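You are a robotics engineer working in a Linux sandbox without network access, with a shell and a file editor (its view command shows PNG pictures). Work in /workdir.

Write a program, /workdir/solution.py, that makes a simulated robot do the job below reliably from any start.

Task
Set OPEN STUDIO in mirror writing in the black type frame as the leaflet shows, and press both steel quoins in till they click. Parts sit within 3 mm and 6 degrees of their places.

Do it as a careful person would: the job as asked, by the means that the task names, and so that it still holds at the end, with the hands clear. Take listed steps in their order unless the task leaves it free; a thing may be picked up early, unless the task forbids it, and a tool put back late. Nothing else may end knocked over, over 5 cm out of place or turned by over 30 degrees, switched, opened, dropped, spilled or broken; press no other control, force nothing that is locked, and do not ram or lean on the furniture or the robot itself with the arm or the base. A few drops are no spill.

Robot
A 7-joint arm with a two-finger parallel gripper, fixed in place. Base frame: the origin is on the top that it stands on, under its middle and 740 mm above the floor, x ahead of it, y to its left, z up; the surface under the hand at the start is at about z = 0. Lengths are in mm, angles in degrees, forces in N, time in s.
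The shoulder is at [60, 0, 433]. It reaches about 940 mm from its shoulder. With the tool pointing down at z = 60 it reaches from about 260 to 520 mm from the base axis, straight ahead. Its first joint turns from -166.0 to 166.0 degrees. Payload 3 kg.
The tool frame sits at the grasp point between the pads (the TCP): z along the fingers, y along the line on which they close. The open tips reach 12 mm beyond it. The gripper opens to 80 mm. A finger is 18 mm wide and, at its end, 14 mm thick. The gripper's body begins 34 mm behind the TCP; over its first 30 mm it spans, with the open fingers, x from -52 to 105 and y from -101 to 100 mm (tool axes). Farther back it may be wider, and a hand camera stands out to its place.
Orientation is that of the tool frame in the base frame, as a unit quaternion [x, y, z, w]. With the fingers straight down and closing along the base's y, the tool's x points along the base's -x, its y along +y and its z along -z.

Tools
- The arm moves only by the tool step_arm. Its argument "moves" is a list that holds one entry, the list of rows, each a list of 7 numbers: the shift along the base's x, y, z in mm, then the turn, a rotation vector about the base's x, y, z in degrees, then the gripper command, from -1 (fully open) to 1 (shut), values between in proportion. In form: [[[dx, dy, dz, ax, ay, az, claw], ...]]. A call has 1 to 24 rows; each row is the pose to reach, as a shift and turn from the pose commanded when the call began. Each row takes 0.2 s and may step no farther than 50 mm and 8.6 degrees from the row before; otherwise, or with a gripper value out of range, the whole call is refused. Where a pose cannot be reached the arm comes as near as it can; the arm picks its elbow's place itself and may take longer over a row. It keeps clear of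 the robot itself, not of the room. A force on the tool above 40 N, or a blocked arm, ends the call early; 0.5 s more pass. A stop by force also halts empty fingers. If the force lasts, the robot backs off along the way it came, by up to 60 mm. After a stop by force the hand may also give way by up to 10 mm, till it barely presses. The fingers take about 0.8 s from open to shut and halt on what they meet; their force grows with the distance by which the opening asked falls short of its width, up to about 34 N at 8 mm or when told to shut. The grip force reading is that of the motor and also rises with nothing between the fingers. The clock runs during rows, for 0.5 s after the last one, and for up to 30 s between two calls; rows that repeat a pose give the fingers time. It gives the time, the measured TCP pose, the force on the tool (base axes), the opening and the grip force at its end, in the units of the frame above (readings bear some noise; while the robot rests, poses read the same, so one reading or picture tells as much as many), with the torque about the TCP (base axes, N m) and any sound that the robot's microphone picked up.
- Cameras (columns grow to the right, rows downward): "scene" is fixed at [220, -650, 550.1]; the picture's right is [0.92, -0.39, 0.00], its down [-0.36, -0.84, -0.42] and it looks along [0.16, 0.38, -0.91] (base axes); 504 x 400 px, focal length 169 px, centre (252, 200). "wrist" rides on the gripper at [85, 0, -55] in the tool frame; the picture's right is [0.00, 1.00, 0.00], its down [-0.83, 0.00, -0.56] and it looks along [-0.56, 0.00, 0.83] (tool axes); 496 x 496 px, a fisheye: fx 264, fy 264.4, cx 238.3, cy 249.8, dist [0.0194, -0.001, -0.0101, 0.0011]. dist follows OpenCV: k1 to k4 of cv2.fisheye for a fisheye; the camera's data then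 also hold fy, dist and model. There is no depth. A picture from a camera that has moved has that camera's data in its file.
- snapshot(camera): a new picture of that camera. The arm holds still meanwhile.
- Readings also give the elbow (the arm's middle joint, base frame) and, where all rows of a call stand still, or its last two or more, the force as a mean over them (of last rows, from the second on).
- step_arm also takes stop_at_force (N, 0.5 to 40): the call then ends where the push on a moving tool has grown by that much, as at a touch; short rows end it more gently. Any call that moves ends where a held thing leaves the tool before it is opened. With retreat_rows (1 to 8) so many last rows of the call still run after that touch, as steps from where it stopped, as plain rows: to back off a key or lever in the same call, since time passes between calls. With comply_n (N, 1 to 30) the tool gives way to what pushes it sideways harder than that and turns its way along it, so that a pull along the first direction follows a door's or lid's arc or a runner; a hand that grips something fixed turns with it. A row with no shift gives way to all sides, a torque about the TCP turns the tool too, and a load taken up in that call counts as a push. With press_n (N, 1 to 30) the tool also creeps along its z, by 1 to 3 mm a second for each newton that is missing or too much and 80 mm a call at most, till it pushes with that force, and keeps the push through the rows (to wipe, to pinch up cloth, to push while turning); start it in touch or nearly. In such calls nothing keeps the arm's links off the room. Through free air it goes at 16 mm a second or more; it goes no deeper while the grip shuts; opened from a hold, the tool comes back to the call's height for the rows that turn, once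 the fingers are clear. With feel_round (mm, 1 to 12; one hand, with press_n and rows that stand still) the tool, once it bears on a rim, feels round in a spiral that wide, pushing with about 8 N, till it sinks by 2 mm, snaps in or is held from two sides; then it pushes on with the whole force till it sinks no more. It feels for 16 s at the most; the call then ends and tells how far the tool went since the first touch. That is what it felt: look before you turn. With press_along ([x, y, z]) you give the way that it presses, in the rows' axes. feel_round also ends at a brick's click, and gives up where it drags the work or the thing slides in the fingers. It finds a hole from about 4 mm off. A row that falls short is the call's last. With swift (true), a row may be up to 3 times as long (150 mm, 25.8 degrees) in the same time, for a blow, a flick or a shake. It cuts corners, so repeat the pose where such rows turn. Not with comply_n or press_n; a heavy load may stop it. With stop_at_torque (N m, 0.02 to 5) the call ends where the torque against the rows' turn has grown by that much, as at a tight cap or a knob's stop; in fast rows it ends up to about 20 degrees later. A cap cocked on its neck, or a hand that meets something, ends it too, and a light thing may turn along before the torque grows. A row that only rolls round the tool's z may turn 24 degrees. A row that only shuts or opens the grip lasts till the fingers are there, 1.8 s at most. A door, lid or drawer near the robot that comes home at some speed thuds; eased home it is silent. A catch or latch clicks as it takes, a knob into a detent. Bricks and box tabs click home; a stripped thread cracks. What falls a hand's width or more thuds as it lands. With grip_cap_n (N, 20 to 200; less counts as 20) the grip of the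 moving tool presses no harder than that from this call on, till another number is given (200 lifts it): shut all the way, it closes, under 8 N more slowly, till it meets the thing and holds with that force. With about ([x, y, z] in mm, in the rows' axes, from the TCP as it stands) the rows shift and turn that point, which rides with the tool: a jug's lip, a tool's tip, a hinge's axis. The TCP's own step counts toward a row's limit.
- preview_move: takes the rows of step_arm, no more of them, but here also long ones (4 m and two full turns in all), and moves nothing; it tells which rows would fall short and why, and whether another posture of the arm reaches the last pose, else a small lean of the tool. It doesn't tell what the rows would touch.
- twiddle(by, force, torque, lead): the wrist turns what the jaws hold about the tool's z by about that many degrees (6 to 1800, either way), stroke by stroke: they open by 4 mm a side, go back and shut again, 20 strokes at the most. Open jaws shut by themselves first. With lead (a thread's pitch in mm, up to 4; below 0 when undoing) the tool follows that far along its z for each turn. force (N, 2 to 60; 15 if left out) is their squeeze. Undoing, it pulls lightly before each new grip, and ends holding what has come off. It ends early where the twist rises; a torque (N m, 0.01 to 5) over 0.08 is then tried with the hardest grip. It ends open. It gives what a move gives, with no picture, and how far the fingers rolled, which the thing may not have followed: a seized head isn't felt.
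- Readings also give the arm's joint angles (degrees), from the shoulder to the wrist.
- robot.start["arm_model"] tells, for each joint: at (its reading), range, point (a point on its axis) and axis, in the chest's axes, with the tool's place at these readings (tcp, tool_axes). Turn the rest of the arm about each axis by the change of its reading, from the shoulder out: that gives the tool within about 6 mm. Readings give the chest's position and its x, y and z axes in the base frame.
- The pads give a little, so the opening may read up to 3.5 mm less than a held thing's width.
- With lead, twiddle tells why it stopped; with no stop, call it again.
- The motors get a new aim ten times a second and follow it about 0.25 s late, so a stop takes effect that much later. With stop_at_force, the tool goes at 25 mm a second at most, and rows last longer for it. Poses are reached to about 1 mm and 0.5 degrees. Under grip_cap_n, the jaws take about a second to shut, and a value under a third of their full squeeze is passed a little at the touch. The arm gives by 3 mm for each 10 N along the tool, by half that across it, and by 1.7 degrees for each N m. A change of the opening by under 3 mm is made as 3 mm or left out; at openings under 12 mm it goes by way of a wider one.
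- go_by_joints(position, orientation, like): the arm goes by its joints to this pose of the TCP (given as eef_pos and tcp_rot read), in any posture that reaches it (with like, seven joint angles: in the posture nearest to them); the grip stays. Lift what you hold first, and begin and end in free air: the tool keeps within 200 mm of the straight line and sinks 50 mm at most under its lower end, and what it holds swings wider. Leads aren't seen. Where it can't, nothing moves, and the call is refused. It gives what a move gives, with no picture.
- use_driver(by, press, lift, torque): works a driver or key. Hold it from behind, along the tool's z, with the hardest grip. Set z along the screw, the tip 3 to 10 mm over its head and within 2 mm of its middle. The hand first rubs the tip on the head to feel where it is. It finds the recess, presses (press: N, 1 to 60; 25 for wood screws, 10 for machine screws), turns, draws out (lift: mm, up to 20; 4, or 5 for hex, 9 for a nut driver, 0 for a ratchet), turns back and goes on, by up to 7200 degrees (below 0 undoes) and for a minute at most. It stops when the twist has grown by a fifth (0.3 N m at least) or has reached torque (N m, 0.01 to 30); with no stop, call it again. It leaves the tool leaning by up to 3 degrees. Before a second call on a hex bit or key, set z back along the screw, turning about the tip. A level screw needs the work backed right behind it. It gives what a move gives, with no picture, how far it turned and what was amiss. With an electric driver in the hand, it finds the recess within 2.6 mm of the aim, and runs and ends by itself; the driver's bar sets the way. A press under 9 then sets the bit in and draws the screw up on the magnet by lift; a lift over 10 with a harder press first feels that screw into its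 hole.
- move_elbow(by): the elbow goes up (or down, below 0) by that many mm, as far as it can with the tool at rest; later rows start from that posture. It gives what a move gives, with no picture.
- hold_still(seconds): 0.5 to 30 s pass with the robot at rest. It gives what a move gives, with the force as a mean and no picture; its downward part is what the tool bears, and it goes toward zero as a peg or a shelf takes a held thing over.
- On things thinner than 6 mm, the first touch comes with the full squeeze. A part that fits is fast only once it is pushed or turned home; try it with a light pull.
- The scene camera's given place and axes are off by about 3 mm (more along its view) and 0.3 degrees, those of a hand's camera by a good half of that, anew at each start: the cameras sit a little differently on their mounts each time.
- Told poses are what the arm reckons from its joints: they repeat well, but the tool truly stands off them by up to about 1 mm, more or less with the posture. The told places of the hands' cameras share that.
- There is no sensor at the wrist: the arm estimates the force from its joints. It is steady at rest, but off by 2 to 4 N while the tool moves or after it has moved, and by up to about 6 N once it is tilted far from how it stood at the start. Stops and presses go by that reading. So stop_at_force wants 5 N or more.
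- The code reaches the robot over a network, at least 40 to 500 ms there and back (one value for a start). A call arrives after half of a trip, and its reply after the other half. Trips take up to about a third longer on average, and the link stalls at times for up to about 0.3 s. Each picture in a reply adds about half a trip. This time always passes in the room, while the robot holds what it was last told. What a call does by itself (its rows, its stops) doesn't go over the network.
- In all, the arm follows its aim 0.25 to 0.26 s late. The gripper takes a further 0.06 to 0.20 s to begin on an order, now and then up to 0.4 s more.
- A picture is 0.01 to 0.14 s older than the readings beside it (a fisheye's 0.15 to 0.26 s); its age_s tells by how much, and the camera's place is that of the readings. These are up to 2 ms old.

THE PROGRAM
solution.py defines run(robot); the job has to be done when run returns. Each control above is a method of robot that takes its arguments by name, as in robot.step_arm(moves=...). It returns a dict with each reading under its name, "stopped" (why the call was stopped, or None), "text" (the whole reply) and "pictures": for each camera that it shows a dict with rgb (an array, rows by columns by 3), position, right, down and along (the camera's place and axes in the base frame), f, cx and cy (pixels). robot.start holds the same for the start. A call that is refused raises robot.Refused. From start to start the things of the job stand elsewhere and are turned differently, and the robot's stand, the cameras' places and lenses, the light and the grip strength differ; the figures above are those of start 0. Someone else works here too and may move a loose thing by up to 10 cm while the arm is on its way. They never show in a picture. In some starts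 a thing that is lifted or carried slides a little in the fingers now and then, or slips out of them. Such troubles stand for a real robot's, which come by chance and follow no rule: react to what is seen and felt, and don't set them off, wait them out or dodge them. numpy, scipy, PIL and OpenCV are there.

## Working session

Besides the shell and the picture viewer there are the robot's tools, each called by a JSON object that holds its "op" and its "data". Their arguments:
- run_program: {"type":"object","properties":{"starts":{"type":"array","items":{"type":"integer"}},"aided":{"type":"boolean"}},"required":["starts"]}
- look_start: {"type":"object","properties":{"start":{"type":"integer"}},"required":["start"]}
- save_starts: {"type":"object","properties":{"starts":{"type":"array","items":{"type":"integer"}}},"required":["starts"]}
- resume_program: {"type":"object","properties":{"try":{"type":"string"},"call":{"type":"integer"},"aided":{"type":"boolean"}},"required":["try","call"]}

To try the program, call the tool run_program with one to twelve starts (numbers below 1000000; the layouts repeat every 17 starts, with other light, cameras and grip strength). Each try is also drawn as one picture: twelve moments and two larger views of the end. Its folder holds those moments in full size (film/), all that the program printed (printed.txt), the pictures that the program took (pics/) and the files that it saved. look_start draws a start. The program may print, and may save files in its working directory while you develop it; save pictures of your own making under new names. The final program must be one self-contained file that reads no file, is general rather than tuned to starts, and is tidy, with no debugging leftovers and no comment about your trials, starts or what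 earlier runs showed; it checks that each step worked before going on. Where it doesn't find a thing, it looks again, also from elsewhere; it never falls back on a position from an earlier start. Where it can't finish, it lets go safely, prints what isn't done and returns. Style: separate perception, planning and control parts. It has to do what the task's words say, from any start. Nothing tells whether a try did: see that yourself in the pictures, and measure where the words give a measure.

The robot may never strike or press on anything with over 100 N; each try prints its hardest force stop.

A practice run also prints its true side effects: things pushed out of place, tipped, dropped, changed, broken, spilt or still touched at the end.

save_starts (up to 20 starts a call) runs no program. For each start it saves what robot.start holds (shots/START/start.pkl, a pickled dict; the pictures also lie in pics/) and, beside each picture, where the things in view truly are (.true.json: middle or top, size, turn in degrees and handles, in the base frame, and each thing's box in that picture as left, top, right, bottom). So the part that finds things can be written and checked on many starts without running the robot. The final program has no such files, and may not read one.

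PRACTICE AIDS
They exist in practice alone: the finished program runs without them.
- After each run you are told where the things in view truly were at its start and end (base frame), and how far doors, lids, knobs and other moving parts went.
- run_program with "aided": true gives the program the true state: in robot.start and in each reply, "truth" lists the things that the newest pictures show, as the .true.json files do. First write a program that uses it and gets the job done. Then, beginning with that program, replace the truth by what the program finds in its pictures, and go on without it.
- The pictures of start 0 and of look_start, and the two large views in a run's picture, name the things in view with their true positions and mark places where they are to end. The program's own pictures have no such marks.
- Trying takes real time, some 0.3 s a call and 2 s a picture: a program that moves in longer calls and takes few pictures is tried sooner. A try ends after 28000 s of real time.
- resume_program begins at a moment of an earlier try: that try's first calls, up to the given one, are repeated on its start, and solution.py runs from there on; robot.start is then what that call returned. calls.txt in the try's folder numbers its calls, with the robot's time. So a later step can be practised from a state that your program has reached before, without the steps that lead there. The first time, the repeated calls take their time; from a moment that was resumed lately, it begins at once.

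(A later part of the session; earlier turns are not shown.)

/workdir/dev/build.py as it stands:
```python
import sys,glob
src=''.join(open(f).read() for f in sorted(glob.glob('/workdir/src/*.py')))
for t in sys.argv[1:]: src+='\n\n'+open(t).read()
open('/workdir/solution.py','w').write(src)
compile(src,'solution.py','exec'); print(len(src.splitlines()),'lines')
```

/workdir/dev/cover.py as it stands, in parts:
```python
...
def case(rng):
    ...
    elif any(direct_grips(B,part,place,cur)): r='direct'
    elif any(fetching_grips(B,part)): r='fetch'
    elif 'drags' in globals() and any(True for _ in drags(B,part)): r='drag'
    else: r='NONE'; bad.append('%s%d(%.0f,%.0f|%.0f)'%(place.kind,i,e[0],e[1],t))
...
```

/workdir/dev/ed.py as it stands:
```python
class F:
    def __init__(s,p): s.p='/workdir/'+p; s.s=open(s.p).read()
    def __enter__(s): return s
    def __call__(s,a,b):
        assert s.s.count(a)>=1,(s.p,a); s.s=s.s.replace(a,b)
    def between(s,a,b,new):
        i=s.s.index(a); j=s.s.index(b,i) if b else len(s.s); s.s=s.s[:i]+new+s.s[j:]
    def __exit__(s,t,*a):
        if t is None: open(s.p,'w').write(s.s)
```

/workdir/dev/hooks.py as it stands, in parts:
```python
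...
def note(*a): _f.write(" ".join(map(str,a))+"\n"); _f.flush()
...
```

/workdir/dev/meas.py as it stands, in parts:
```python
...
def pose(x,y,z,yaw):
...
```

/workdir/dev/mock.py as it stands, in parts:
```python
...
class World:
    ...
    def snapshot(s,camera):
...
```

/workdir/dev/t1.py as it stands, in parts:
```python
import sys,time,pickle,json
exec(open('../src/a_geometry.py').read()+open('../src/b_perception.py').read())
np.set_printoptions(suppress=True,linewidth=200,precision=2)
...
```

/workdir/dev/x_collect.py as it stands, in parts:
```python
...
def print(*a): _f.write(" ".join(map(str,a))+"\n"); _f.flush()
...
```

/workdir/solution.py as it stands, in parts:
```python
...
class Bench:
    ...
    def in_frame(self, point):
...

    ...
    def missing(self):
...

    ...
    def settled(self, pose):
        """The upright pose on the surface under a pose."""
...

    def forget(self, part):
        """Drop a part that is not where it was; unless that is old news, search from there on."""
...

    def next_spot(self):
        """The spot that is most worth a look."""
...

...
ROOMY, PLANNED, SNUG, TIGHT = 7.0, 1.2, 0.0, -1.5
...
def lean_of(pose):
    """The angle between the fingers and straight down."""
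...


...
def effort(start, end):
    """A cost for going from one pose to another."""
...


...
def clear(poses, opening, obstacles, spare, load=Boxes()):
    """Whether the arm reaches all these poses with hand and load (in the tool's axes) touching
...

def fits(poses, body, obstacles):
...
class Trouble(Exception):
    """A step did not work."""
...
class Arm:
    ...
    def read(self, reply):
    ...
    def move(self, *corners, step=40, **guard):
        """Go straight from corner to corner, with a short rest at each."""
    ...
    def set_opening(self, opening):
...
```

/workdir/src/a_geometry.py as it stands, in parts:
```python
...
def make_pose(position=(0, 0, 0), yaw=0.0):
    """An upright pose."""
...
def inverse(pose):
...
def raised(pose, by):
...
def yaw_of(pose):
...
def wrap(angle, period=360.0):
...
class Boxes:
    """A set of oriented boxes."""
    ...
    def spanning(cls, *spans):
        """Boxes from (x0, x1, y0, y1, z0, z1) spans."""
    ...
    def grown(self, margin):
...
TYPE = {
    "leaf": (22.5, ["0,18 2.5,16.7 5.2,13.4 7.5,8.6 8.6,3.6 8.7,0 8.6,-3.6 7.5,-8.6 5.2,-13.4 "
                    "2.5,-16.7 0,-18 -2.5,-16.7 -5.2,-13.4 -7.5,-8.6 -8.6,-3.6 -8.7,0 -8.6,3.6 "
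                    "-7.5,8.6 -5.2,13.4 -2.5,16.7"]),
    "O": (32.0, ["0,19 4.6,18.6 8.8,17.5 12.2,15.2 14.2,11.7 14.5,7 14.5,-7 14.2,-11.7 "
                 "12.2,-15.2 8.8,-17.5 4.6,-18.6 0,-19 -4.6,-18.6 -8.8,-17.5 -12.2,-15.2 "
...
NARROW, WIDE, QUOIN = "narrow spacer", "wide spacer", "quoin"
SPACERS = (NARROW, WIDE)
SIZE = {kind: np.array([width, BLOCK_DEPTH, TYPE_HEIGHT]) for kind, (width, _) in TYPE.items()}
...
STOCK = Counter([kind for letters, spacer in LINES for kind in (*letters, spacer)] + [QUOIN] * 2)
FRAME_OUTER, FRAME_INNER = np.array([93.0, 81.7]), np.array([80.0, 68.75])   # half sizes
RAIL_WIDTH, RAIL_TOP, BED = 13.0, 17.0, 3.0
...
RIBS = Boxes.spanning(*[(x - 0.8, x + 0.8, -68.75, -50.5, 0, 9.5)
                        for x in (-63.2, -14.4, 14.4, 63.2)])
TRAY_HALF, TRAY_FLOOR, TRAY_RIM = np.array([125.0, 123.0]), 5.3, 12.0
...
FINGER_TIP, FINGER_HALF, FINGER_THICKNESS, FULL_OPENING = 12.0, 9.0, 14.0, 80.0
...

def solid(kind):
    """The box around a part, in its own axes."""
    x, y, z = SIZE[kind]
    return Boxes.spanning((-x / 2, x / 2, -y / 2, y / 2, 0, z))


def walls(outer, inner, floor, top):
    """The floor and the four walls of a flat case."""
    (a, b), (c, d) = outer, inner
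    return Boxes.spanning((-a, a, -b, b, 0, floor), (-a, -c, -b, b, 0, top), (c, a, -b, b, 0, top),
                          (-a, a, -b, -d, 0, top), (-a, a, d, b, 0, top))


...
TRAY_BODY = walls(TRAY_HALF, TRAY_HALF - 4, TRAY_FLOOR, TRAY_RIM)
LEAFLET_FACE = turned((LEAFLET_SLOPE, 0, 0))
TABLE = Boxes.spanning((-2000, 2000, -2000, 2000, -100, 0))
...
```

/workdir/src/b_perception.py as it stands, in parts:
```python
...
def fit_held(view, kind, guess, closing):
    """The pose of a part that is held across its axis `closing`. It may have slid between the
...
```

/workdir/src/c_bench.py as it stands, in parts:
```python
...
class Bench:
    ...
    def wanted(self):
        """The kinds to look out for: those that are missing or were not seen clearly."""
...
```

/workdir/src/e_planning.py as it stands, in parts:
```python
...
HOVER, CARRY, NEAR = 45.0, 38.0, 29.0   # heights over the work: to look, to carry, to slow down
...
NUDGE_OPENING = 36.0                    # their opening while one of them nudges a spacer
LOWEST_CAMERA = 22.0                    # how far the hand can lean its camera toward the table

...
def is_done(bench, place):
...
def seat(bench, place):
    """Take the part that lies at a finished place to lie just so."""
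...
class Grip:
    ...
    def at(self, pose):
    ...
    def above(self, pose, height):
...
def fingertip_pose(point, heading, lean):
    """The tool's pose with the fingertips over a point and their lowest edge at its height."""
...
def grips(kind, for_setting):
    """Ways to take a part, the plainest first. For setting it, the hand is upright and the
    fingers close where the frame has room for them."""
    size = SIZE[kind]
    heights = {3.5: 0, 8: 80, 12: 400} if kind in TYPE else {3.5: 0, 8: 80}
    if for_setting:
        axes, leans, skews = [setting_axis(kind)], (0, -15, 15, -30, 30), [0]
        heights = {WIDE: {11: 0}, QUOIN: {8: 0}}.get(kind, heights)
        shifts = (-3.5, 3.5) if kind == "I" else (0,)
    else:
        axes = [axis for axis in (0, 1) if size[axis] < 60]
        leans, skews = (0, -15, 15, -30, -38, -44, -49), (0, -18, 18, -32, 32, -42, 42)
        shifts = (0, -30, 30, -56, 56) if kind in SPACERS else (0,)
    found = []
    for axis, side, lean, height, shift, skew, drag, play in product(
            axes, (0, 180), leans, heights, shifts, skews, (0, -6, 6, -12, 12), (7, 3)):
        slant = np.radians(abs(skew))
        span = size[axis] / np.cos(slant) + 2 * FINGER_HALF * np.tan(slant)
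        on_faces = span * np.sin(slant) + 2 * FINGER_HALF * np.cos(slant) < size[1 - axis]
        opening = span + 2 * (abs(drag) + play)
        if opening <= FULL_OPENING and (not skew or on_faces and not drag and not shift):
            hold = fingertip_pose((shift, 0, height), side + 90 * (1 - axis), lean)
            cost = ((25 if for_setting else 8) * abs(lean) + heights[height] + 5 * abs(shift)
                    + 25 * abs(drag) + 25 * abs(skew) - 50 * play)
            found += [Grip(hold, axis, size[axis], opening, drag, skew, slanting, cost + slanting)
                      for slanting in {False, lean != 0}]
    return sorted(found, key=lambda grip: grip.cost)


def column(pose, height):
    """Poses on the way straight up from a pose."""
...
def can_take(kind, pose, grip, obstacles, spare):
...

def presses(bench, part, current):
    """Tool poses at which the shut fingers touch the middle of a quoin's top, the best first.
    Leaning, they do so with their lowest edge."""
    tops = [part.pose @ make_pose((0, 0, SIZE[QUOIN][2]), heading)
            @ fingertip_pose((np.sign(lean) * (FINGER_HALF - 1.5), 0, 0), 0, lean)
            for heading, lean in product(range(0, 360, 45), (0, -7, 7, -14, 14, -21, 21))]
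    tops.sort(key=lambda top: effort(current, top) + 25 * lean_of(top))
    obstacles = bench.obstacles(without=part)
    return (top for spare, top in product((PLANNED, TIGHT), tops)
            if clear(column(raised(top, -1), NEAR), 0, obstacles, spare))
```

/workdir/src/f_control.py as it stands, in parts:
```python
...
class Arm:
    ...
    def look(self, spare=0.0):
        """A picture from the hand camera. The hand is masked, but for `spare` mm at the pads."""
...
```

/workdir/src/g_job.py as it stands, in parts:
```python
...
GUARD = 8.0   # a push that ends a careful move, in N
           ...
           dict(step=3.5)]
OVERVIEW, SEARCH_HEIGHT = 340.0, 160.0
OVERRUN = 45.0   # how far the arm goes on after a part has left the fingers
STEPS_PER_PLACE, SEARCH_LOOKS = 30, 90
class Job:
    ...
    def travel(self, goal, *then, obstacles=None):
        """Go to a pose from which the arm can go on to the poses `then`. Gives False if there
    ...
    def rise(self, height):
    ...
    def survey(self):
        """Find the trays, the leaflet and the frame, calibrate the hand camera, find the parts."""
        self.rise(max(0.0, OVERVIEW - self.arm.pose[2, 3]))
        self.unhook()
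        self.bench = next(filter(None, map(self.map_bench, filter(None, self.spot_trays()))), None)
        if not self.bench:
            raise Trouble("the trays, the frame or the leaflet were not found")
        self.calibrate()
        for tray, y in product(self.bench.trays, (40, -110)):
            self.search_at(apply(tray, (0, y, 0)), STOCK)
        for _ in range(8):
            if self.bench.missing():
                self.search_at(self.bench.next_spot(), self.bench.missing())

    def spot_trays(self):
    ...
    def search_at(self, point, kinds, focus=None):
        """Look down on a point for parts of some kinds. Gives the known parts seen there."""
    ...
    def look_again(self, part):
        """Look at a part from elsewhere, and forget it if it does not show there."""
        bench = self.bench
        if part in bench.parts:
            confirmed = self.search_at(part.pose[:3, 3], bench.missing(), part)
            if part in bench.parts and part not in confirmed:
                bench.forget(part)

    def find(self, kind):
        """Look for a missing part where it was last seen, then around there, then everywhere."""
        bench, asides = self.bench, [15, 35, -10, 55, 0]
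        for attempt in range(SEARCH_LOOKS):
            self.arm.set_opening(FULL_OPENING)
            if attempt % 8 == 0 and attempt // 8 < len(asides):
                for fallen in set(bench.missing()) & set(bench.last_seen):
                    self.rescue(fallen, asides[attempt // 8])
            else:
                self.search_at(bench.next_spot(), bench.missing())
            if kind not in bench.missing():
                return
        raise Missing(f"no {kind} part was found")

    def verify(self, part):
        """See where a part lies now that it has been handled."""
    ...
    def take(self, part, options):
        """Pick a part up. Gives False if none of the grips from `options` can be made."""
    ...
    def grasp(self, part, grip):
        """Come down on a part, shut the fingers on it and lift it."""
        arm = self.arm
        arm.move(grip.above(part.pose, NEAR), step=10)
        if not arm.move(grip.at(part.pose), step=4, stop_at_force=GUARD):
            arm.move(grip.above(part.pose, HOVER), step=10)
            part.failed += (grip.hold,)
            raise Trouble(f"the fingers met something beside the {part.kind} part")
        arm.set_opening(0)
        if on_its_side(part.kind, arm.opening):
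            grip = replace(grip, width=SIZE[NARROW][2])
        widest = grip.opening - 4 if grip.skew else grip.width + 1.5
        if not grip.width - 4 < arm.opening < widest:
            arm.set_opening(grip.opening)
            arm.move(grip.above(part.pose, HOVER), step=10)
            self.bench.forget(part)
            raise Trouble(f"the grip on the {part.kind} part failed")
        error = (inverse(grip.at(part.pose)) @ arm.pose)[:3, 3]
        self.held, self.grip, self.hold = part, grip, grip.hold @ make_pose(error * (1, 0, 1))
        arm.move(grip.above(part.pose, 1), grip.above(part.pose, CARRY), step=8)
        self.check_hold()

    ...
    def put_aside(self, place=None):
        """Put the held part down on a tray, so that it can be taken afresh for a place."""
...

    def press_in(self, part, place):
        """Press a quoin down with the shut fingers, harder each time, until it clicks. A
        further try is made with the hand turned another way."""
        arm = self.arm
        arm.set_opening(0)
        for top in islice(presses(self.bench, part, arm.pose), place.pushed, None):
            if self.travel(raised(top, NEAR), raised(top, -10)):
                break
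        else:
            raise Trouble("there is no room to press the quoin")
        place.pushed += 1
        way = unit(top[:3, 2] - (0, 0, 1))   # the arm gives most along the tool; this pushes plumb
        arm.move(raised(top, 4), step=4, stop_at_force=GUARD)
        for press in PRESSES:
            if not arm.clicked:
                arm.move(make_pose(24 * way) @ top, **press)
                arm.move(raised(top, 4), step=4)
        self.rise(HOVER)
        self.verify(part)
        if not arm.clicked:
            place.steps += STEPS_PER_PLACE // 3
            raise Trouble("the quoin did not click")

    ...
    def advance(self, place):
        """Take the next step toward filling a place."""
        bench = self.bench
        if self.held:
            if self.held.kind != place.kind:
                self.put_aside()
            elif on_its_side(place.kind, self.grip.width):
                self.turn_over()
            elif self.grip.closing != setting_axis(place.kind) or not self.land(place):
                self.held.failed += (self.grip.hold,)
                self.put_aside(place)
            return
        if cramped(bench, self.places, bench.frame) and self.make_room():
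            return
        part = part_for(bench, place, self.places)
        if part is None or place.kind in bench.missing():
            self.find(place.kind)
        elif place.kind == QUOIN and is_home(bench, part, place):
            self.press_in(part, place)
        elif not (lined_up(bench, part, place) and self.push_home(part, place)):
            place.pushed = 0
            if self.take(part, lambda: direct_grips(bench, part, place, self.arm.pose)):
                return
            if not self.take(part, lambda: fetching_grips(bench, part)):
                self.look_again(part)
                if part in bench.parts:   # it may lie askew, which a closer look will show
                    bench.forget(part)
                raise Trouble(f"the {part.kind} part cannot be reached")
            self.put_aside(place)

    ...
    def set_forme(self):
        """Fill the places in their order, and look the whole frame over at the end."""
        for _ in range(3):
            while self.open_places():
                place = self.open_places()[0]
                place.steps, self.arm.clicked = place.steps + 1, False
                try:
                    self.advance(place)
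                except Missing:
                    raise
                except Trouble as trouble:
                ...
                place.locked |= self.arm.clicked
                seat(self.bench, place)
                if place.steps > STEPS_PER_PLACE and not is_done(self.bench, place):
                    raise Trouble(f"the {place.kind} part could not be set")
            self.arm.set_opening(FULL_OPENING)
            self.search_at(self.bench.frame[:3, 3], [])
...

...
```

```bash
cd /workdir && cat > /tmp/e1.py <<'EOF'
exec(open('/workdir/dev/ed.py').read())
with F('src/a_geometry.py') as f:
    f.between('def walls(outer', 'LEAFLET_FACE =', '''def slab(half, top):
    """The floor of a flat case."""
    return Boxes.spanning((-half[0], half[0], -half[1], half[1], 0, top))


def walls(outer, inner, top):
    """The four walls of a flat case."""
    (a, b), (c, d) = outer, inner
    return Boxes.spanning((-a, -c, -b, b, 0, top), (c, a, -b, b, 0, top),
                          (-a, a, -b, -d, 0, top), (-a, a, d, b, 0, top))


FRAME_WALLS = slab(FRAME_OUTER, BED) + walls(FRAME_OUTER, FRAME_INNER, RAIL_TOP)
FRAME_BODY = FRAME_WALLS + RIBS
TRAY_RIMS = walls(TRAY_HALF, TRAY_HALF - 4, TRAY_RIM)
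TRAY_BODY = slab(TRAY_HALF, TRAY_FLOOR) + TRAY_RIMS
''')
    f('''def solid(kind):''','''def under_fingertips(opening):
    """The space just beyond both fingertips, in the tool's axes."""
    return Boxes.spanning(*[(-FINGER_HALF, FINGER_HALF, side * opening / 2,
                             side * (opening / 2 + FINGER_THICKNESS), FINGER_TIP, FINGER_TIP + 10)
                            for side in (-1, 1)])


def solid(kind):''')
with F('src/e_planning.py') as f:
    f.between('def presses(bench', None, '''def touches(kind, shifts):
    """Tool poses in a part's axes at which the shut fingers bear on its top, at some shifts from
    the middle. Leaning, they do so with their lowest edge."""
    return [make_pose((*shift, SIZE[kind][2]), heading)
            @ fingertip_pose((np.sign(lean) * (FINGER_HALF - 1.5), 0, 0), 0, lean)
            for shift, heading, lean
            in product(shifts, range(0, 360, 45), (0, -7, 7, -14, 14, -21, 21))]


def presses(bench, part, current):
    """Tool poses at which the shut fingers touch the middle of a quoin's top, the best first."""
    tops = sorted((part.pose @ touch for touch in touches(QUOIN, [(0, 0)])),
                  key=lambda top: effort(current, top) + 25 * lean_of(top))
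    obstacles = bench.obstacles(without=part)
    return (top for spare, top in product((PLANNED, TIGHT), tops)
            if clear(column(raised(top, -1), NEAR), 0, obstacles, spare))


def escapes(bench, part, obstacles):
    """Straight ways on which a part can slide to where a plain grip has room, each as a row of
    its poses; the shortest first. On the way it may turn square to the frame."""
    plain = [grip for grip in grips(part.kind, for_setting=False)
             if not (grip.drag or grip.skew or grip.slanting) and grip.cost < 0]
    askew, body = wrap(yaw_of(inverse(bench.frame) @ part.pose), 90), solid(part.kind).grown(-1)
    moves = product(range(-48, 49, 6), range(-48, 49, 6), (0, -askew))
    for x, y, turn in sorted(moves, key=lambda move: np.linalg.norm(move * np.array([1, 1, 0.3]))):
        shift = bench.frame[:3, :2] @ (x, y)
        way = np.array([make_pose(share * shift) @ part.pose @ make_pose(yaw=share * turn)
                        for share in np.linspace(0, 1, 9)])
        if fits(way, body, obstacles) and any(
                can_take(part.kind, way[-1], grip, obstacles, 3 * PLANNED) for grip in plain):
            yield way


def drags(bench, part, current):
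    """Pairs of tool poses between which the shut fingers, bearing on a part that cannot be
    gripped, draw it to where it can; the best first."""
    obstacles = bench.obstacles(without=part)
    shifts = product((0, -5, 5), (0, -7, 7) if part.kind in SPACERS else (0, -12, 12))
    tips = [tip for tip in touches(part.kind, shifts)
            if clear(column(raised(part.pose @ tip, -1), NEAR), 0, obstacles, PLANNED)]
    tips.sort(key=lambda tip: effort(current, part.pose @ tip) + 25 * lean_of(tip)
              + 40 * np.hypot(*tip[:2, 3]))
    for way, tip in ((way, tip) for way in escapes(bench, part, obstacles) for tip in tips):
        if clear([*raised(way @ tip, -1), *column(way[-1] @ tip, HOVER)], 0, obstacles, PLANNED):
            yield way[0] @ tip, way[-1] @ tip
''')
with F('src/g_job.py') as f:
    f('''        for _ in range(8):
            if self.bench.missing():
                self.search_at(self.bench.next_spot(), self.bench.missing())
''','''        for _ in range(12):
            if self.bench.wanted():
                self.search_at(self.bench.next_spot(), self.bench.wanted())
''')
    f('self.search_at(part.pose[:3, 3], bench.missing(), part)','self.search_at(part.pose[:3, 3], bench.wanted(), part)')
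    f('self.search_at(bench.next_spot(), bench.missing())','self.search_at(bench.next_spot(), bench.wanted())')
    f('''            arm.move(grip.above(part.pose, HOVER), step=10)
            part.failed += (grip.hold,)
            raise''','''            if part.failed and not self.bench.in_frame(part.pose[:3, 3]):
                self.bench.snags += under_fingertips(arm.opening).at(arm.pose)
            arm.move(grip.above(part.pose, HOVER), step=10)
            part.failed += (grip.hold,)
            self.search_at(part.pose[:3, 3], STOCK)
            raise''')
    f('''    def press_in(self, part, place):''','''    def drag_clear(self, part):
        """Bear on a part with the shut fingers and draw it to where it can be gripped. Gives
        False if there is no way, or if its top is not at the height of an upright part."""
        arm = self.arm
        arm.set_opening(0)
        for start, end in islice(drags(self.bench, part, arm.pose), 12):
            if self.travel(raised(start, NEAR), start, end):
                break
        else:
            return False
        arm.move(raised(start, 4), step=4, stop_at_force=GUARD)
        arm.move(raised(start, -6), step=0.7, stop_at_force=6)
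        upright = abs(arm.pose[2, 3] - start[2, 3]) < 2.5
        if upright:
            sink = arm.pose[2, 3] - start[2, 3] - BEARING
            arm.move(raised(start, sink), raised(end, sink), step=2, stop_at_force=3 * GUARD)
            part.pose = self.bench.settled(arm.pose @ inverse(start) @ part.pose)
        self.rise(HOVER)
        self.verify(part)
        return upright

    def press_in(self, part, place):''')
    f('''OVERVIEW, SEARCH_HEIGHT =''','''BEARING = 2.5   # how far the arm gives as it bears on a part with that push
OVERVIEW, SEARCH_HEIGHT =''')
    f('''                if part in bench.parts:   # it may lie askew, which a closer look will show
                    bench.forget(part)
                raise Trouble(f"the {part.kind} part cannot be reached")''','''                if part in bench.parts and not self.drag_clear(part) and part in bench.parts:
                    bench.forget(part)   # it may lie askew, which a closer look will show
                raise Trouble(f"the fingers had no room at the {part.kind} part")''')
    f('''                seat(self.bench, place)
''','''                seat(self.bench, place)
                if self.held:
                    self.bench.snags = Boxes()
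''')
EOF
python3 /tmp/e1.py && python3 dev/build.py && sed -i 's/drags(B,part))/drags(B,part,cur))/' dev/cover.py && cat dev/p1.py | head -30 && cat dev/lib.py | head -30; cp final_056.py solution.py; python3 - <<'EOF'
exec(open('/workdir/dev/p1.py').read().split("if __name__")[0])
print([(round(lean_of(g.hold)),g.closing,round(g.cost),round(g.hold[2,3])) for g in grips('O',False) if not(g.drag or g.skew or g.slanting) and g.cost<0])
EOF
```

```text
2384 lines
exec(open('/workdir/dev/lib.py').read())
def layout(s):
    T=[]
    for c in('scene','wrist'):
        for t in json.load(open(f'/workdir/shots/{s}/pics/000_{c}.true.json'))['things']:
            if not any(u['name']==t['name'] and u['centre']==t['centre'] for u in T): T.append(t)
    P=tparts(T); g=lambda k:[p for p in P if p.kind==k][0]
    q=g(QUOIN); P.append(Part(QUOIN,q.pose@make_pose((90,0,0))))
    n=g('N').pose; t1=make_pose((*n[:2,3],0),yaw_of(n)+5)@make_pose((-5,-80,0)); t2=raised(g(NARROW).pose,-5.3)@make_pose((26,22,0))
    F=[t for t in T if t['name']=='type frame'][0]
    mid=between([t1,t2]); mid=make_pose(mid[:3,3],round(yaw_of(mid)/45)*45)
    B=Bench([t1,t2],mid@make_pose((-30,148,0)),make_pose((*F['centre'][:2],0),F['yaw'])); B.parts=P
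    return B
if __name__=='__main__':
  for s in range(17):
    B=layout(s); cur=tool_pose((*B.frame[:2,3],90)); out=[]; t0=time.time(); done=[]
    for place in lay_out():
        part=min((p for p in B.parts if p.kind==place.kind and p not in done),key=lambda p:distance(p.pose,B.trays[0]))
        g=next(setting_grips(B,part,part.pose,place,cur),None); note=''
        if g is None:
            f=next(fetching_grips(B,part),None)
            if f is None: note='NOFETCH'
            else:
                r=next(resting_poses(B,part,f.hold,f.width,place,f.at(part.pose)),None)
                note='fetch(l%.0f,d%d,s%d,a%d)'%(np.degrees(np.arccos(-f.hold[2,2])),f.drag,f.skew,f.closing)
                if r is None: note+='NOREST'
                else: part.pose=r; g=next(setting_grips(B,part,part.pose,place,cur),None)
        if g:
            if g.drag: note+='d%d'%g.drag
            if g.hold[2,2]>-.99: note+='L%.0f'%np.degrees(np.arccos(-g.hold[2,2]))
import glob,pickle,time,sys,json
exec(''.join(open(f).read() for f in sorted(glob.glob(__import__('os').environ.get('SRC','/workdir/src')+'/*.py'))))
np.set_printoptions(suppress=True,linewidth=200,precision=2)
from PIL import Image
def KIND(n):
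    return {'leaf block':'leaf','narrow spacer bar':NARROW,'wide spacer bar':WIDE,'spring quoin':QUOIN}.get(n) or (n[7].upper() if n.endswith(' block') else None)
def mkview(l,mount): return View(l['pic'],mount,(PALM+finger_boxes(l['w']+5*bool(l.get('held')))).grown(1.5).at(l['pose']),l.get('gain',np.ones(3)))
def tparts(truth): return [Part(KIND(t['name']),make_pose((*t['centre'][:2],{0:0,5:5.3,3:3}.get(int(t['foot_top_z'][0]),t['foot_top_z'][0])),t['yaw'])) for t in truth if KIND(t['name'])]
def sheet(ims,cols,name):
    h=max(i.shape[0] for i in ims);w=max(i.shape[1] for i in ims)
    S=np.zeros((h*((len(ims)+cols-1)//cols),w*cols,3),np.uint8)
    for k,i in enumerate(ims):
        i=np.clip(i,0,255); i=i if i.ndim==3 else np.dstack([i]*3)
        S[k//cols*h:k//cols*h+i.shape[0],k%cols*w:k%cols*w+i.shape[1]]=i
    Image.fromarray(S).save('/workdir/v/'+name+'.png')
f3=lambda M:'(%.1f,%.1f,%.1f|%.1f)'%(*M[:3,3],yaw_of(M))
def overlay(v,shape,pose,hid=Boxes(),size=300,span=None,zoom=None):
    e=shape(apply(inverse(pose),v.eye)).at(pose); e=e.where(v.shows(e.points,hid)); px=v.project(e.points)
    n,off,c=find_edges(v,e,1.5)
    mid=(px.min(0)+px.max(0))/2; z=zoom or size/(np.ptp(px,axis=0).max()+30)
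    M=np.array([[z,0,size/2-mid[0]*z],[0,z,size/2-mid[1]*z]])
    im=cv2.warpAffine(v.picture['rgb'],M,(size,size),flags=cv2.INTER_CUBIC).astype(float)
    im=np.clip(im*230/np.percentile(im,99),0,255).astype(np.uint8).copy()
    for p,o,k in zip(px,off,c):
        cv2.circle(im,tuple(np.round((M@[*p,1])*8).astype(int)),8,(0,255,0) if abs(o)<.8 and k>10 else (255,0,0),-1,cv2.LINE_AA,3)
    return im
search_span=lambda k:(4,4,0)
[(0, 0, -350, 16), (0, 0, -350, 16), (0, 1, -350, 16), (0, 1, -350, 16), (0, 0, -270, 20), (0, 0, -270, 20), (0, 1, -270, 20), (0, 1, -270, 20), (15, 0, -230, 17), (15, 0, -230, 17), (15, 0, -230, 17), (15, 0, -230, 17), (15, 1, -230, 17), (15, 1, -230, 17), (15, 1, -230, 17), (15, 1, -230, 17), (0, 0, -150, 16), (15, 0, -150, 22), (15, 0, -150, 22), (0, 0, -150, 16), (15, 0, -150, 22), (15, 0, -150, 22), (0, 1, -150, 16), (15, 1, -150, 22), (15, 1, -150, 22), (0, 1, -150, 16), (15, 1, -150, 22), (15, 1, -150, 22), (30, 0, -110, 18), (30, 0, -110, 18), (30, 1, -110, 18), (30, 1, -110, 18), (0, 0, -70, 20), (0, 0, -70, 20), (0, 1, -70, 20), (0, 1, -70, 20), (38, 0, -46, 18), (38, 0, -46, 18), (38, 1, -46, 18), (38, 1, -46, 18), (15, 0, -30, 17), (15, 0, -30, 17), (30, 0, -30, 23), (15, 0, -30, 17), (15, 0, -30, 17), (30, 0, -30, 23), (15, 1, -30, 17), (15, 1, -30, 17), (30, 1, -30, 23), (15, 1, -30, 17), (15, 1, -30, 17), (30, 1, -30, 23)]
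```

```bash
cd /workdir && cat > /tmp/e2.py <<'EOF'
exec(open('/workdir/dev/ed.py').read())
with F('src/e_planning.py') as f:
    f('''             if not (grip.drag or grip.skew or grip.slanting) and grip.cost < 0]''','''             if not (grip.drag or grip.skew or grip.slanting)][:50]''')
with F('src/g_job.py') as f:
    f('''                if self.held:
                    self.bench.snags = Boxes()
                if place.steps > STEPS_PER_PLACE and not is_done(self.bench, place):
                    raise''','''                if is_done(self.bench, place):
                    self.bench.snags = Boxes()
                elif place.steps > STEPS_PER_PLACE:
                    raise''')
with F('dev/cover.py') as f:
    f('''    elif 'drags' in globals() and any(True for _ in drags(B,part,cur)): r='drag'
''','''    elif (t0:=time.time()) and (d:=next(drags(B,part,cur),None)):
        r='drag'; s=inverse(B.frame)@d[0]; n=inverse(B.frame)@d[1]; o=(inverse(part.pose)@d[0])[:2,3]
        print('%s%d(%.0f,%.0f|%.0f) by (%.0f,%.0f|%.0f) lean %.0f off %.0f,%.0f  %.1fs'%(place.kind,i,e[0],e[1],t,*(n-s)[:2,3],wrap(yaw_of(n)-yaw_of(s)),lean_of(s),*o,time.time()-t0))
''')
EOF
python3 /tmp/e2.py; export OMP_NUM_THREADS=1; (timeout 550 python3 dev/cover.py 1 70 > /tmp/c1.txt 2>&1 &) ; timeout 550 python3 dev/cover.py 2 70 > /tmp/c2.txt 2>&1; sleep 5; cat /tmp/c1.txt /tmp/c2.txt
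```

```text
E3(-7,-11|4) by (-0,-12|0) lean 0 off 0,0  1.3s
leaf5(3,-46|-10) by (18,0|0) lean 0 off -0,0  1.2s
leaf0(-8,-12|-14) by (-12,-0|14) lean 0 off 0,0  1.2s
O1(-12,-7|-20) by (-12,0|0) lean 0 off -0,0  1.3s
I11(-7,-14|-20) by (-0,-8|20) lean 0 off -5,0  0.6s
I11(-3,-4|1) by (-6,-18|0) lean 0 off -0,0  1.0s
T8(-17,-10|9) by (-6,0|0) lean 0 off 0,0  0.3s
T8(-8,-6|20) by (-12,0|-20) lean 0 off -0,0  0.7s
P2(-12,-15|9) by (0,-6|0) lean 0 off 0,0  0.4s
O1(-8,-10|17) by (0,-12|0) lean 0 off 0,0  0.7s
N4(-13,-10|1) by (0,-12|0) lean 0 off 0,0  1.0s
P2(-4,-13|15) by (0,-12|0) lean 0 off 0,0  0.5s
{'drag': 12, 'direct': 33, 'fetch': 18, 'push': 7}
```

```bash
cd /workdir && sleep 45; cat /tmp/c1.txt; sed -n '368,392p' runs/056_start368/calls.txt | cut -c1-200; wc -l runs/056_start368/calls.txt; cat runs/056_start368/printed.txt | head -8; python3 dev/build.py dev/hooks.py
```

```text
T8(-2,-27|9) by (-0,6|0) lean 0 off -0,0  0.7s
E3(-16,-13|-0) by (-6,0|0) lean 0 off 0,0  0.4s
U9(-7,-12|2) by (-18,0|0) lean 0 off -0,-0  1.8s
E3(-9,-9|2) by (-12,0|0) lean 0 off 0,0  0.8s
S7(-9,-10|-12) by (-12,0|12) lean 0 off 0,0  0.8s
D10(-14,-4|4) by (-6,0|0) lean 0 off 0,0  0.3s
U9(-7,-13|-10) by (-6,-6|10) lean 0 off -0,0  0.5s
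D10(-10,-11|-17) by (-12,0|0) lean 0 off 0,-0  0.7s
I11(-13,-3|-14) by (0,-18|14) lean 0 off 0,0  1.3s
O1(-11,-6|-11) by (-12,0|0) lean 0 off 0,0  0.7s
S7(-9,-9|21) by (-12,0|-21) lean 0 off 0,0  0.9s
D10(-5,-15|-1) by (-6,-6|0) lean 0 off -0,0  0.7s
T8(-11,-5|10) by (-12,0|0) lean 0 off -0,0  0.5s
N4(-6,-13|2) by (0,-12|0) lean 0 off 0,0  0.9s
U9(-10,-11|-32) by (-6,-6|0) lean 0 off -0,0  0.5s
U9(-12,-14|16) by (0,-6|-16) lean 0 off 0,0  0.3s
N4(-4,-6|-1) by (0,-18|0) lean 0 off 0,0  0.7s
E3(-13,-11|2) by (-12,0|0) lean 0 off 0,0  0.6s
D10(-15,-5|-6) by (-6,0|0) lean 0 off 0,0  0.2s
D10(-10,-6|7) by (-12,0|0) lean 0 off 0,0  0.8s
N4(-14,-13|9) by (0,-12|0) lean 0 off 0,0  0.6s
P2(-10,-3|-15) by (-12,0|0) lean 0 off 0,0  0.6s
D10(-9,-14|6) by (-6,-6|0) lean 0 off 0,-0  0.6s
{'fetch': 15, 'direct': 27, 'drag': 23, 'push': 5}

368 913.8 s preview_move
369 918.7 s step_arm
370 920.7 s step_arm
371 922.1 s move_elbow
372 922.3 s snapshot
373 922.7 s preview_move
374 926.2 s step_arm
375 926.5 s snapshot
376 926.8 s preview_move
377 931.5 s step_arm
378 933.5 s step_arm
379 935.3 s move_elbow
380 935.5 s snapshot
381 953.8 s step_arm
381 runs/056_start368/calls.txt
Trying again, as the leaf part slipped out.
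Trying again, as the leaf part cannot be reached.
Trying again, as the leaf part cannot be reached.
Trying again, as the leaf part cannot be reached.
Trying again, as the leaf part cannot be reached.
Trying again, as the leaf part cannot be reached.
Trying again, as the leaf part cannot be reached.
Trying again, as the leaf part cannot be reached.
2475 lines
```

{"op": "resume_program", "data": {"try": "056_start368", "call": 381}}

```text
start 368: the program ran to its end; ended at 957 s after 1 calls; force stops 0; side effects: none; picture: runs/057_start368/film.png
truly, at the start (base frame, mm): type frame middle [274.0, 198.0, 9.0], turned 60.0 degrees; leaf block middle [138.0, 308.0, 17.0], turned -45.0 degrees; letter o block middle [81.0, 364.0, 17.0], turned -46.0 degrees; letter p block middle [25.0, 308.0, 17.0], turned -49.0 degrees; letter e block middle [194.0, 364.0, 17.0], turned -41.0 degrees; letter n block middle [138.0, 421.0, 17.0], turned -50.0 degrees; leaf block middle [332.0, -7.0, 17.0], turned -45.0 degrees; letter s block middle [81.0, 251.0, 17.0], turned -41.0 degrees; letter t block middle [25.0, 421.0, 17.0], turned -49.0 degrees; letter u block middle [313.0, -113.0, 12.0], turned -71.0 degrees; letter d block middle [81.0, 477.0, 17.0], turned -44.0 degrees; letter i block middle [-38.0, 339.0, 17.0], turned 24.0 degrees; letter o block middle [459.0, -108.0, 17.0], turned 69.0 degrees; narrow spacer bar middle [424.0, -7.0, 13.0], turned -45.0 degrees; wide spacer bar middle [460.0, 28.0, 13.0], turned -45.0 degrees; spring quoin middle [460.0, 106.0, 14.0], turned -45.0 degrees
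truly, at the end (base frame, mm): type frame middle [274.0, 198.0, 9.0], turned 60.0 degrees; leaf block middle [277.0, 271.0, 15.0], turned -111.0 degrees; letter o block middle [81.0, 364.0, 17.0], turned -46.0 degrees; letter p block middle [25.0, 308.0, 17.0], turned -49.0 degrees; letter e block middle [194.0, 364.0, 17.0], turned -41.0 degrees; letter n block middle [138.0, 421.0, 17.0], turned -50.0 degrees; leaf block middle [332.0, -7.0, 17.0], turned -45.0 degrees; letter s block middle [81.0, 251.0, 17.0], turned -41.0 degrees; letter t block middle [25.0, 421.0, 17.0], turned -49.0 degrees; letter u block middle [313.0, -113.0, 12.0], turned -71.0 degrees; letter d block middle [81.0, 477.0, 17.0], turned -44.0 degrees; letter i block middle [-38.0, 339.0, 17.0], turned 24.0 degrees; letter o block middle [459.0, -108.0, 17.0], turned 69.0 degrees; narrow spacer bar middle [424.0, -7.0, 13.0], turned -45.0 degrees; wide spacer bar middle [460.0, 28.0, 13.0], turned -45.0 degrees; spring quoin middle [460.0, 106.0, 14.0], turned -45.0 degrees
```

```bash
cd /workdir && cat runs/057_start368/dev.txt | cut -c1-220 | tail -20; cat runs/057_start368/printed.txt | tail; cat dev/mkst.py; head -c 600 dev/st.py
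```

```text
1  957s rise 266.0,282.0,339.7 f 0.0,-0.6,-0.2 w 79.9   
CRASH Traceback (most recent call last):
  File "solution.py", line 2470, in run
    try: _run(robot)
         ~~~~^^^^^^^
  File "solution.py", line 2377, in run
    job.survey()
    ~~~~~~~~~~^^
  File "solution.py", line 1923, in survey
    self.bench = next(filter(None, map(self.map_bench, filter(None, self.spot_trays()))), None)
                 ~~~~^^^^^^^^^^^^^^^^^^^^^^^^^^^^^^^^^^^^^^^^^^^^^^^^^^^^^^^^^^^^^^^^^^^^^^^^^^
  File "solution.py", line 1935, in spot_trays
    yield find_trays([View(self.robot.start["pictures"]["scene"])])
                           ~~~~~~~~~~~~~~~~~~~~~~~~~~~~^^^^^^^^^
KeyError: 'scene'

# mkst run snap -> dev/st.py
import pickle,sys,numpy as np
l=pickle.load(open(sys.argv[1]+'/log.pkl','rb'))[int(sys.argv[2])]
st={k:l[k] for k in('mount','bench','held','w','gain','grip','places') if k in l}
np.set_printoptions(threshold=100000,precision=6,suppress=True)
open('/workdir/dev/st.py','w').write('from numpy import array,float32\nST='+repr(st).replace('np.float64','float')+'\n'); print('call',l['n'])
from numpy import array,float32
ST={'mount': array([-0.573719,  0.662133,  3.271287, -0.116457,  0.070009,  0.066823]), 'bench': {'trays': [array([[  0.024118,   0.999709,  -0.000008, 322.527545],
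       [ -0.999709,   0.024118,  -0.000014, 201.433676],
       [ -0.000014,   0.000008,   1.      ,   0.0114  ],
       [  0.      ,   0.      ,   0.      ,   1.      ]]), array([[   0.058238,    0.998303,   -0.000006,  304.623379],
       [  -0.998303,    0.058238,    0.000015, -321.535689],
       [   0.000015,    0.000005,    1.      ,    0.012397],
       [   0.      ,    0.      ,    0.      , 
```

```bash
cd /workdir && cat > dev/x_scene.py <<'EOF'
_jinit2=Job.__init__
def _j2(j,robot):
    robot.start.setdefault('pictures',{})
    if 'scene' not in robot.start['pictures']: robot.start['pictures']['scene']=robot.snapshot(camera='scene')['pictures']['scene']
    _jinit2(j,robot)
Job.__init__=_j2
_op=Job.open_places
Job.open_places=lambda j:[p for p in _op(j) if j.places.index(p)<2]
EOF
python3 dev/build.py dev/hooks.py dev/x_scene.py
```

```text
2485 lines
```

{"op": "resume_program", "data": {"try": "056_start368", "call": 381}}

```text
start 368: the program ran to its end; ended at 1265 s after 166 calls; force stops 0; side effects: none; picture: runs/058_start368/film.png
truly, at the start (base frame, mm): type frame middle [274.0, 198.0, 9.0], turned 60.0 degrees; leaf block middle [138.0, 308.0, 17.0], turned -45.0 degrees; letter o block middle [81.0, 364.0, 17.0], turned -46.0 degrees; letter p block middle [25.0, 308.0, 17.0], turned -49.0 degrees; letter e block middle [194.0, 364.0, 17.0], turned -41.0 degrees; letter n block middle [138.0, 421.0, 17.0], turned -50.0 degrees; leaf block middle [332.0, -7.0, 17.0], turned -45.0 degrees; letter s block middle [81.0, 251.0, 17.0], turned -41.0 degrees; letter t block middle [25.0, 421.0, 17.0], turned -49.0 degrees; letter u block middle [313.0, -113.0, 12.0], turned -71.0 degrees; letter d block middle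 [81.0, 477.0, 17.0], turned -44.0 degrees; letter i block middle [-38.0, 339.0, 17.0], turned 24.0 degrees; letter o block middle [459.0, -108.0, 17.0], turned 69.0 degrees; narrow spacer bar middle [424.0, -7.0, 13.0], turned -45.0 degrees; wide spacer bar middle [460.0, 28.0, 13.0], turned -45.0 degrees; spring quoin middle [460.0, 106.0, 14.0], turned -45.0 degrees
truly, at the end (base frame, mm): type frame middle [274.0, 198.0, 9.0], turned 60.0 degrees; leaf block middle [267.0, 281.0, 15.0], turned -120.0 degrees; letter o block middle [254.0, 257.0, 15.0], turned -120.0 degrees; letter p block middle [25.0, 308.0, 17.0], turned -49.0 degrees; letter e block middle [194.0, 364.0, 17.0], turned -41.0 degrees; letter n block middle [138.0, 421.0, 17.0], turned -50.0 degrees; letter s block middle [81.0, 251.0, 17.0], turned -41.0 degrees; letter t block middle [25.0, 421.0, 17.0], turned -49.0 degrees; letter d block middle [81.0, 477.0, 17.0], turned -44.0 degrees; letter i block middle [-38.0, 339.0, 17.0], turned 24.0 degrees; letter o block middle [459.0, -108.0, 17.0], turned 69.0 degrees; narrow spacer bar middle [424.0, -7.0, 13.0], turned -45.0 degrees; wide spacer bar middle [460.0, 28.0, 13.0], turned -45.0 degrees; spring quoin middle [460.0, 106.0, 14.0], turned -45.0 degrees; spring quoin middle [523.0, 43.0, 14.0], turned -45.0 degrees; type leaflet middle [445.0, 361.0, 133.0], turned -45.0 degrees
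Trying again, as the fingers had no room at the leaf part.
Trying again, as the fingers met something beside the leaf part.
OPEN STUDIO is set and both quoins have clicked.
```

```bash
cd /workdir && grep -n "== place 0" runs/058_start368/dev.txt; awk '/== place 0/{p=1} /== place 1/{p=0} p' runs/058_start368/dev.txt | grep -v "travel\| go \|move_elbow" | cut -c1-170 | head -70
```

```text
94:== place 0 leaf (68.8,47.8,3.0|0.0)
== place 0 leaf (68.8,47.8,3.0|0.0)
90  snap 14 visit/search_at
   review 
   discover missing []
91  1113s drag_clear F35.5,86.4,160.4 f -1.6,0.2,-1.7 w 0.0   
94  1118s drag_clear F65.4,34.6,41.9 f -0.5,0.5,0.2 w 0.0   
95  1120s drag_clear F65.4,34.4,38.9 f 0.0,2.3,-1.7 w 0.0 STOP stopped in row 6: GUARD  
96  1123s drag_clear F65.2,23.2,38.9 f 0.8,2.8,5.6 w 0.0   
97  1124s rise F65.1,22.9,81.1 f 0.5,1.0,-0.5 w 0.0   
98  snap 15 inspect_frame/verify
   FORGET leaf (287.0,267.1,3.0|59.6)
   discover missing []
   review 
TROUBLE the fingers had no room at the leaf part
99  1135s approach F65.4,22.8,81.0 f 0.5,1.0,-0.6 w 48.6   
103  snap 16 approach/_approach
   review leF(65.4,31.0,3.0|7.3)
104  1150s approach F62.3,31.3,74.6 f 0.1,-0.4,1.2 w 48.6   
109  snap 17 approach/_approach
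   review leF(65.6,31.3,3.0|7.5)
110  1168s approach F63.4,31.4,73.3 f 0.9,-1.2,-0.3 w 48.6   
114  snap 18 approach/_approach
   review leF(65.9,31.5,3.0|7.5)
   grip leaf lean 15 drag 0 skew 0 axis 1 h 26
115  1172s grasp F64.4,31.5,57.6 f 0.5,-0.1,-0.5 w 48.6   
116  1175s grasp F64.6,31.3,30.2 f -0.5,-1.2,-1.0 w 48.2 STOP stopped in row 9: GUARD  
117  1177s grasp F64.1,32.2,74.7 f -0.4,1.2,-0.4 w 48.6   
121  1184s go_by_joints 71.2,329.9,229.9 f -1.0,2.5,-0.2 w 48.6   [86, -12, 3, 169, 0, 23, -34]
124  snap 19 visit/search_at
   review 
   discover missing []
TROUBLE the fingers met something beside the leaf part
125  1200s push_home 280.5,331.5,160.0 f 0.8,0.1,-0.7 w 0.0   
128  1205s push_home F66.3,-5.6,31.3 f 2.4,0.5,1.7 w 0.0   
129  1207s push_home F65.9,10.2,30.4 f 1.5,0.6,-0.8 w 0.0   
130  1209s push_home F66.2,13.3,30.4 f -0.4,-0.1,-1.5 w 0.0   
131  1210s push_home F65.9,11.8,30.2 f 0.7,-0.0,-1.5 w 0.0   
132  1212s rise F65.5,11.7,75.2 f 1.6,-0.2,-0.8 w 0.0   
133  snap 20 inspect_frame/verify
   review leF(68.3,48.2,3.0|-0.6)
```

```bash
cd /workdir && rm -rf /tmp/srcA && cp -r src /tmp/srcA && python3 - <<'EOF'
p='/tmp/srcA/e_planning.py'; s=open(p).read()
s=s.replace("heights = {3.5: 0, 8: 80, 12: 400} if kind in TYPE else {3.5: 0, 8: 80}\n    if for_setting:","heights = {3.5: 0, 8: 80, 12: 400} if kind in TYPE else {3.5: 0, 8: 80}\n    if kind in TYPE and not for_setting: heights.update({15.5:900,17.3:1500})\n    if for_setting:")
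s=s.replace("def drags(","def drags_(")
open(p,'w').write(s)
EOF
sed -i "s/    elif (t0:=time.time()) and/    elif 'drags' in globals() and (t0:=time.time()) and/; s/elif any(fetching_grips(B,part)): r='fetch'/elif (g:=next(fetching_grips(B,part),None)): r='fetch%.0f'%max(12,(g.hold[2,3]-12*np.cos(np.radians(lean_of(g.hold)))-9*np.sin(np.radians(lean_of(g.hold)))))/" dev/cover.py
export OMP_NUM_THREADS=1 SRC=/tmp/srcA; (timeout 550 python3 dev/cover.py 1 70 > /tmp/c1.txt 2>&1 &) ; timeout 550 python3 dev/cover.py 2 70 > /tmp/c2.txt 2>&1; sleep 60; cat /tmp/c1.txt /tmp/c2.txt
```

```text
{'fetch12': 11, 'direct': 27, 'fetch16': 16, 'fetch17': 9, 'NONE': 2, 'push': 5}
D10(-14,-4|4) I11(-13,-3|-14)
{'fetch16': 12, 'direct': 33, 'fetch12': 11, 'push': 7, 'NONE': 2, 'fetch17': 4, 'fetch15': 1}
I11(-7,-14|-20) I11(-3,-4|1)
```

```bash
cd /workdir && cat > /tmp/e3.py <<'EOF'
exec(open('/workdir/dev/ed.py').read())
old=open('/workdir/src_bak10/e_planning.py').read()
with F('src/e_planning.py') as f:
    f.between('def touches(kind', None, old[old.index('def presses(bench'):])
    f('''        shifts = (0, -30, 30, -56, 56) if kind in SPACERS else (0,)
    found = []''','''        shifts = (0, -30, 30, -56, 56) if kind in SPACERS else (0,)
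        heights.update(SHALLOW if kind in TYPE else {})
    found = []''')
    f('''LOWEST_CAMERA = 22.0  ''','''SHALLOW = {15.5: 1500, 17.3: 2500}      # fingertips that stay over a rail or a spacer, and the cost
LOWEST_CAMERA = 22.0  ''')
with F('src/g_job.py') as f:
    f.between('    def drag_clear(self','    def press_in(self','')
    f('''BEARING = 2.5   # how far the arm gives as it bears on a part with that push
''','')
    f('''                if part in bench.parts and not self.drag_clear(part) and part in bench.parts:
                    bench.forget(part)   # it may lie askew, which a closer look will show
                raise Trouble(f"the fingers had no room at the {part.kind} part")''','''                if part in bench.parts:   # it may lie askew, which a closer look will show
                    bench.forget(part)
                raise Trouble(f"the {part.kind} part cannot be reached")''')
EOF
python3 /tmp/e3.py; cat > dev/x_high.py <<'EOF'
def tipz(g): t=np.radians(lean_of(g.hold)); return g.hold[2,3]-12*np.cos(t)-9*np.sin(t)
def _forme(j):
    for kind,h,ax,lean in (('P',17.3,1,0),('E',15.5,1,0),('N',17.3,0,0),('S',17.3,1,15),('T',15.5,1,15),('D',17.3,1,0),('P',18.5,1,0)):
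        part=next(p for p in j.bench.parts if p.kind==kind); note('== test',kind,h,ax,lean)
        def opts():
            ob=j.bench.obstacles(without=part)
            for g in grips(kind,False):
                if abs(tipz(g)-min(h,17.3))<.1 and g.closing==ax and abs(lean_of(g.hold)-lean)<1:
                    g=replace(g,hold=raised(g.hold,h-min(h,17.3)))
                    if can_take(kind,part.pose,g,ob,PLANNED): yield g
        try:
            if j.take(part,opts):
                part.pose=j.arm.pose@inverse(j.hold); fit_held(j.arm.look(2.5),kind,part.pose,j.grip.closing)
                j.travel(raised(j.arm.aim,100)@make_pose((60,0,0),30))
                part.pose=j.arm.pose@inverse(j.hold); fit_held(j.arm.look(2.5),kind,part.pose,j.grip.closing)
                j.put_aside()
            else: note('no grip')
        except Trouble: pass
Job.set_forme=_forme
EOF
python3 dev/mkst.py runs/058_start368 20; python3 dev/build.py dev/st.py dev/hooks.py dev/x_high.py; sed -n '381,384p;512,516p' runs/058_start368/calls.txt
```

```text
call 133
2504 lines
381 953.8 s step_arm
382 954.0 s snapshot
383 957.8 s step_arm
384 958.3 s preview_move
512 1209.1 s step_arm
513 1210.3 s step_arm
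514 1212.0 s step_arm
515 1212.3 s snapshot
516 1215.5 s step_arm
```

{"op": "resume_program", "data": {"try": "058_start368", "call": 516}}

```text
start 368: the program ran to its end; ended at 1363 s after 89 calls; force stops 0; side effects: none; picture: runs/059_start368/film.png
truly, at the start (base frame, mm): type frame middle [274.0, 198.0, 9.0], turned 60.0 degrees; leaf block middle [138.0, 308.0, 17.0], turned -45.0 degrees; letter o block middle [81.0, 364.0, 17.0], turned -46.0 degrees; letter p block middle [25.0, 308.0, 17.0], turned -49.0 degrees; letter e block middle [194.0, 364.0, 17.0], turned -41.0 degrees; letter n block middle [138.0, 421.0, 17.0], turned -50.0 degrees; leaf block middle [332.0, -7.0, 17.0], turned -45.0 degrees; letter s block middle [81.0, 251.0, 17.0], turned -41.0 degrees; letter t block middle [25.0, 421.0, 17.0], turned -49.0 degrees; letter u block middle [313.0, -113.0, 12.0], turned -71.0 degrees; letter d block middle [81.0, 477.0, 17.0], turned -44.0 degrees; letter i block middle [-38.0, 339.0, 17.0], turned 24.0 degrees; letter o block middle [459.0, -108.0, 17.0], turned 69.0 degrees; narrow spacer bar middle [424.0, -7.0, 13.0], turned -45.0 degrees; wide spacer bar middle [460.0, 28.0, 13.0], turned -45.0 degrees; spring quoin middle [460.0, 106.0, 14.0], turned -45.0 degrees
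truly, at the end (base frame, mm): type frame middle [274.0, 198.0, 9.0], turned 60.0 degrees; leaf block middle [267.0, 280.0, 15.0], turned -120.0 degrees; letter o block middle [81.0, 364.0, 17.0], turned -46.0 degrees; letter p block middle [25.0, 308.0, 17.0], turned -49.0 degrees; letter e block middle [163.0, 365.0, 17.0], turned -105.0 degrees; letter n block middle [120.0, 407.0, 17.0], turned -45.0 degrees; leaf block middle [332.0, -7.0, 17.0], turned -45.0 degrees; letter s block middle [81.0, 251.0, 17.0], turned -41.0 degrees; letter t block middle [15.0, 386.0, 17.0], turned -75.0 degrees; letter u block middle [313.0, -113.0, 12.0], turned -71.0 degrees; letter d block middle [79.0, 449.0, 17.0], turned -75.0 degrees; letter i block middle [-38.0, 339.0, 17.0], turned 24.0 degrees; letter o block middle [459.0, -108.0, 17.0], turned 69.0 degrees; narrow spacer bar middle [424.0, -7.0, 13.0], turned -45.0 degrees; wide spacer bar middle [460.0, 28.0, 13.0], turned -45.0 degrees; spring quoin middle [460.0, 106.0, 14.0], turned -45.0 degrees
Not done: leaf, O, P, E, N, leaf, narrow spacer, S, T, U, D, I, O, wide spacer, quoin, quoin
```

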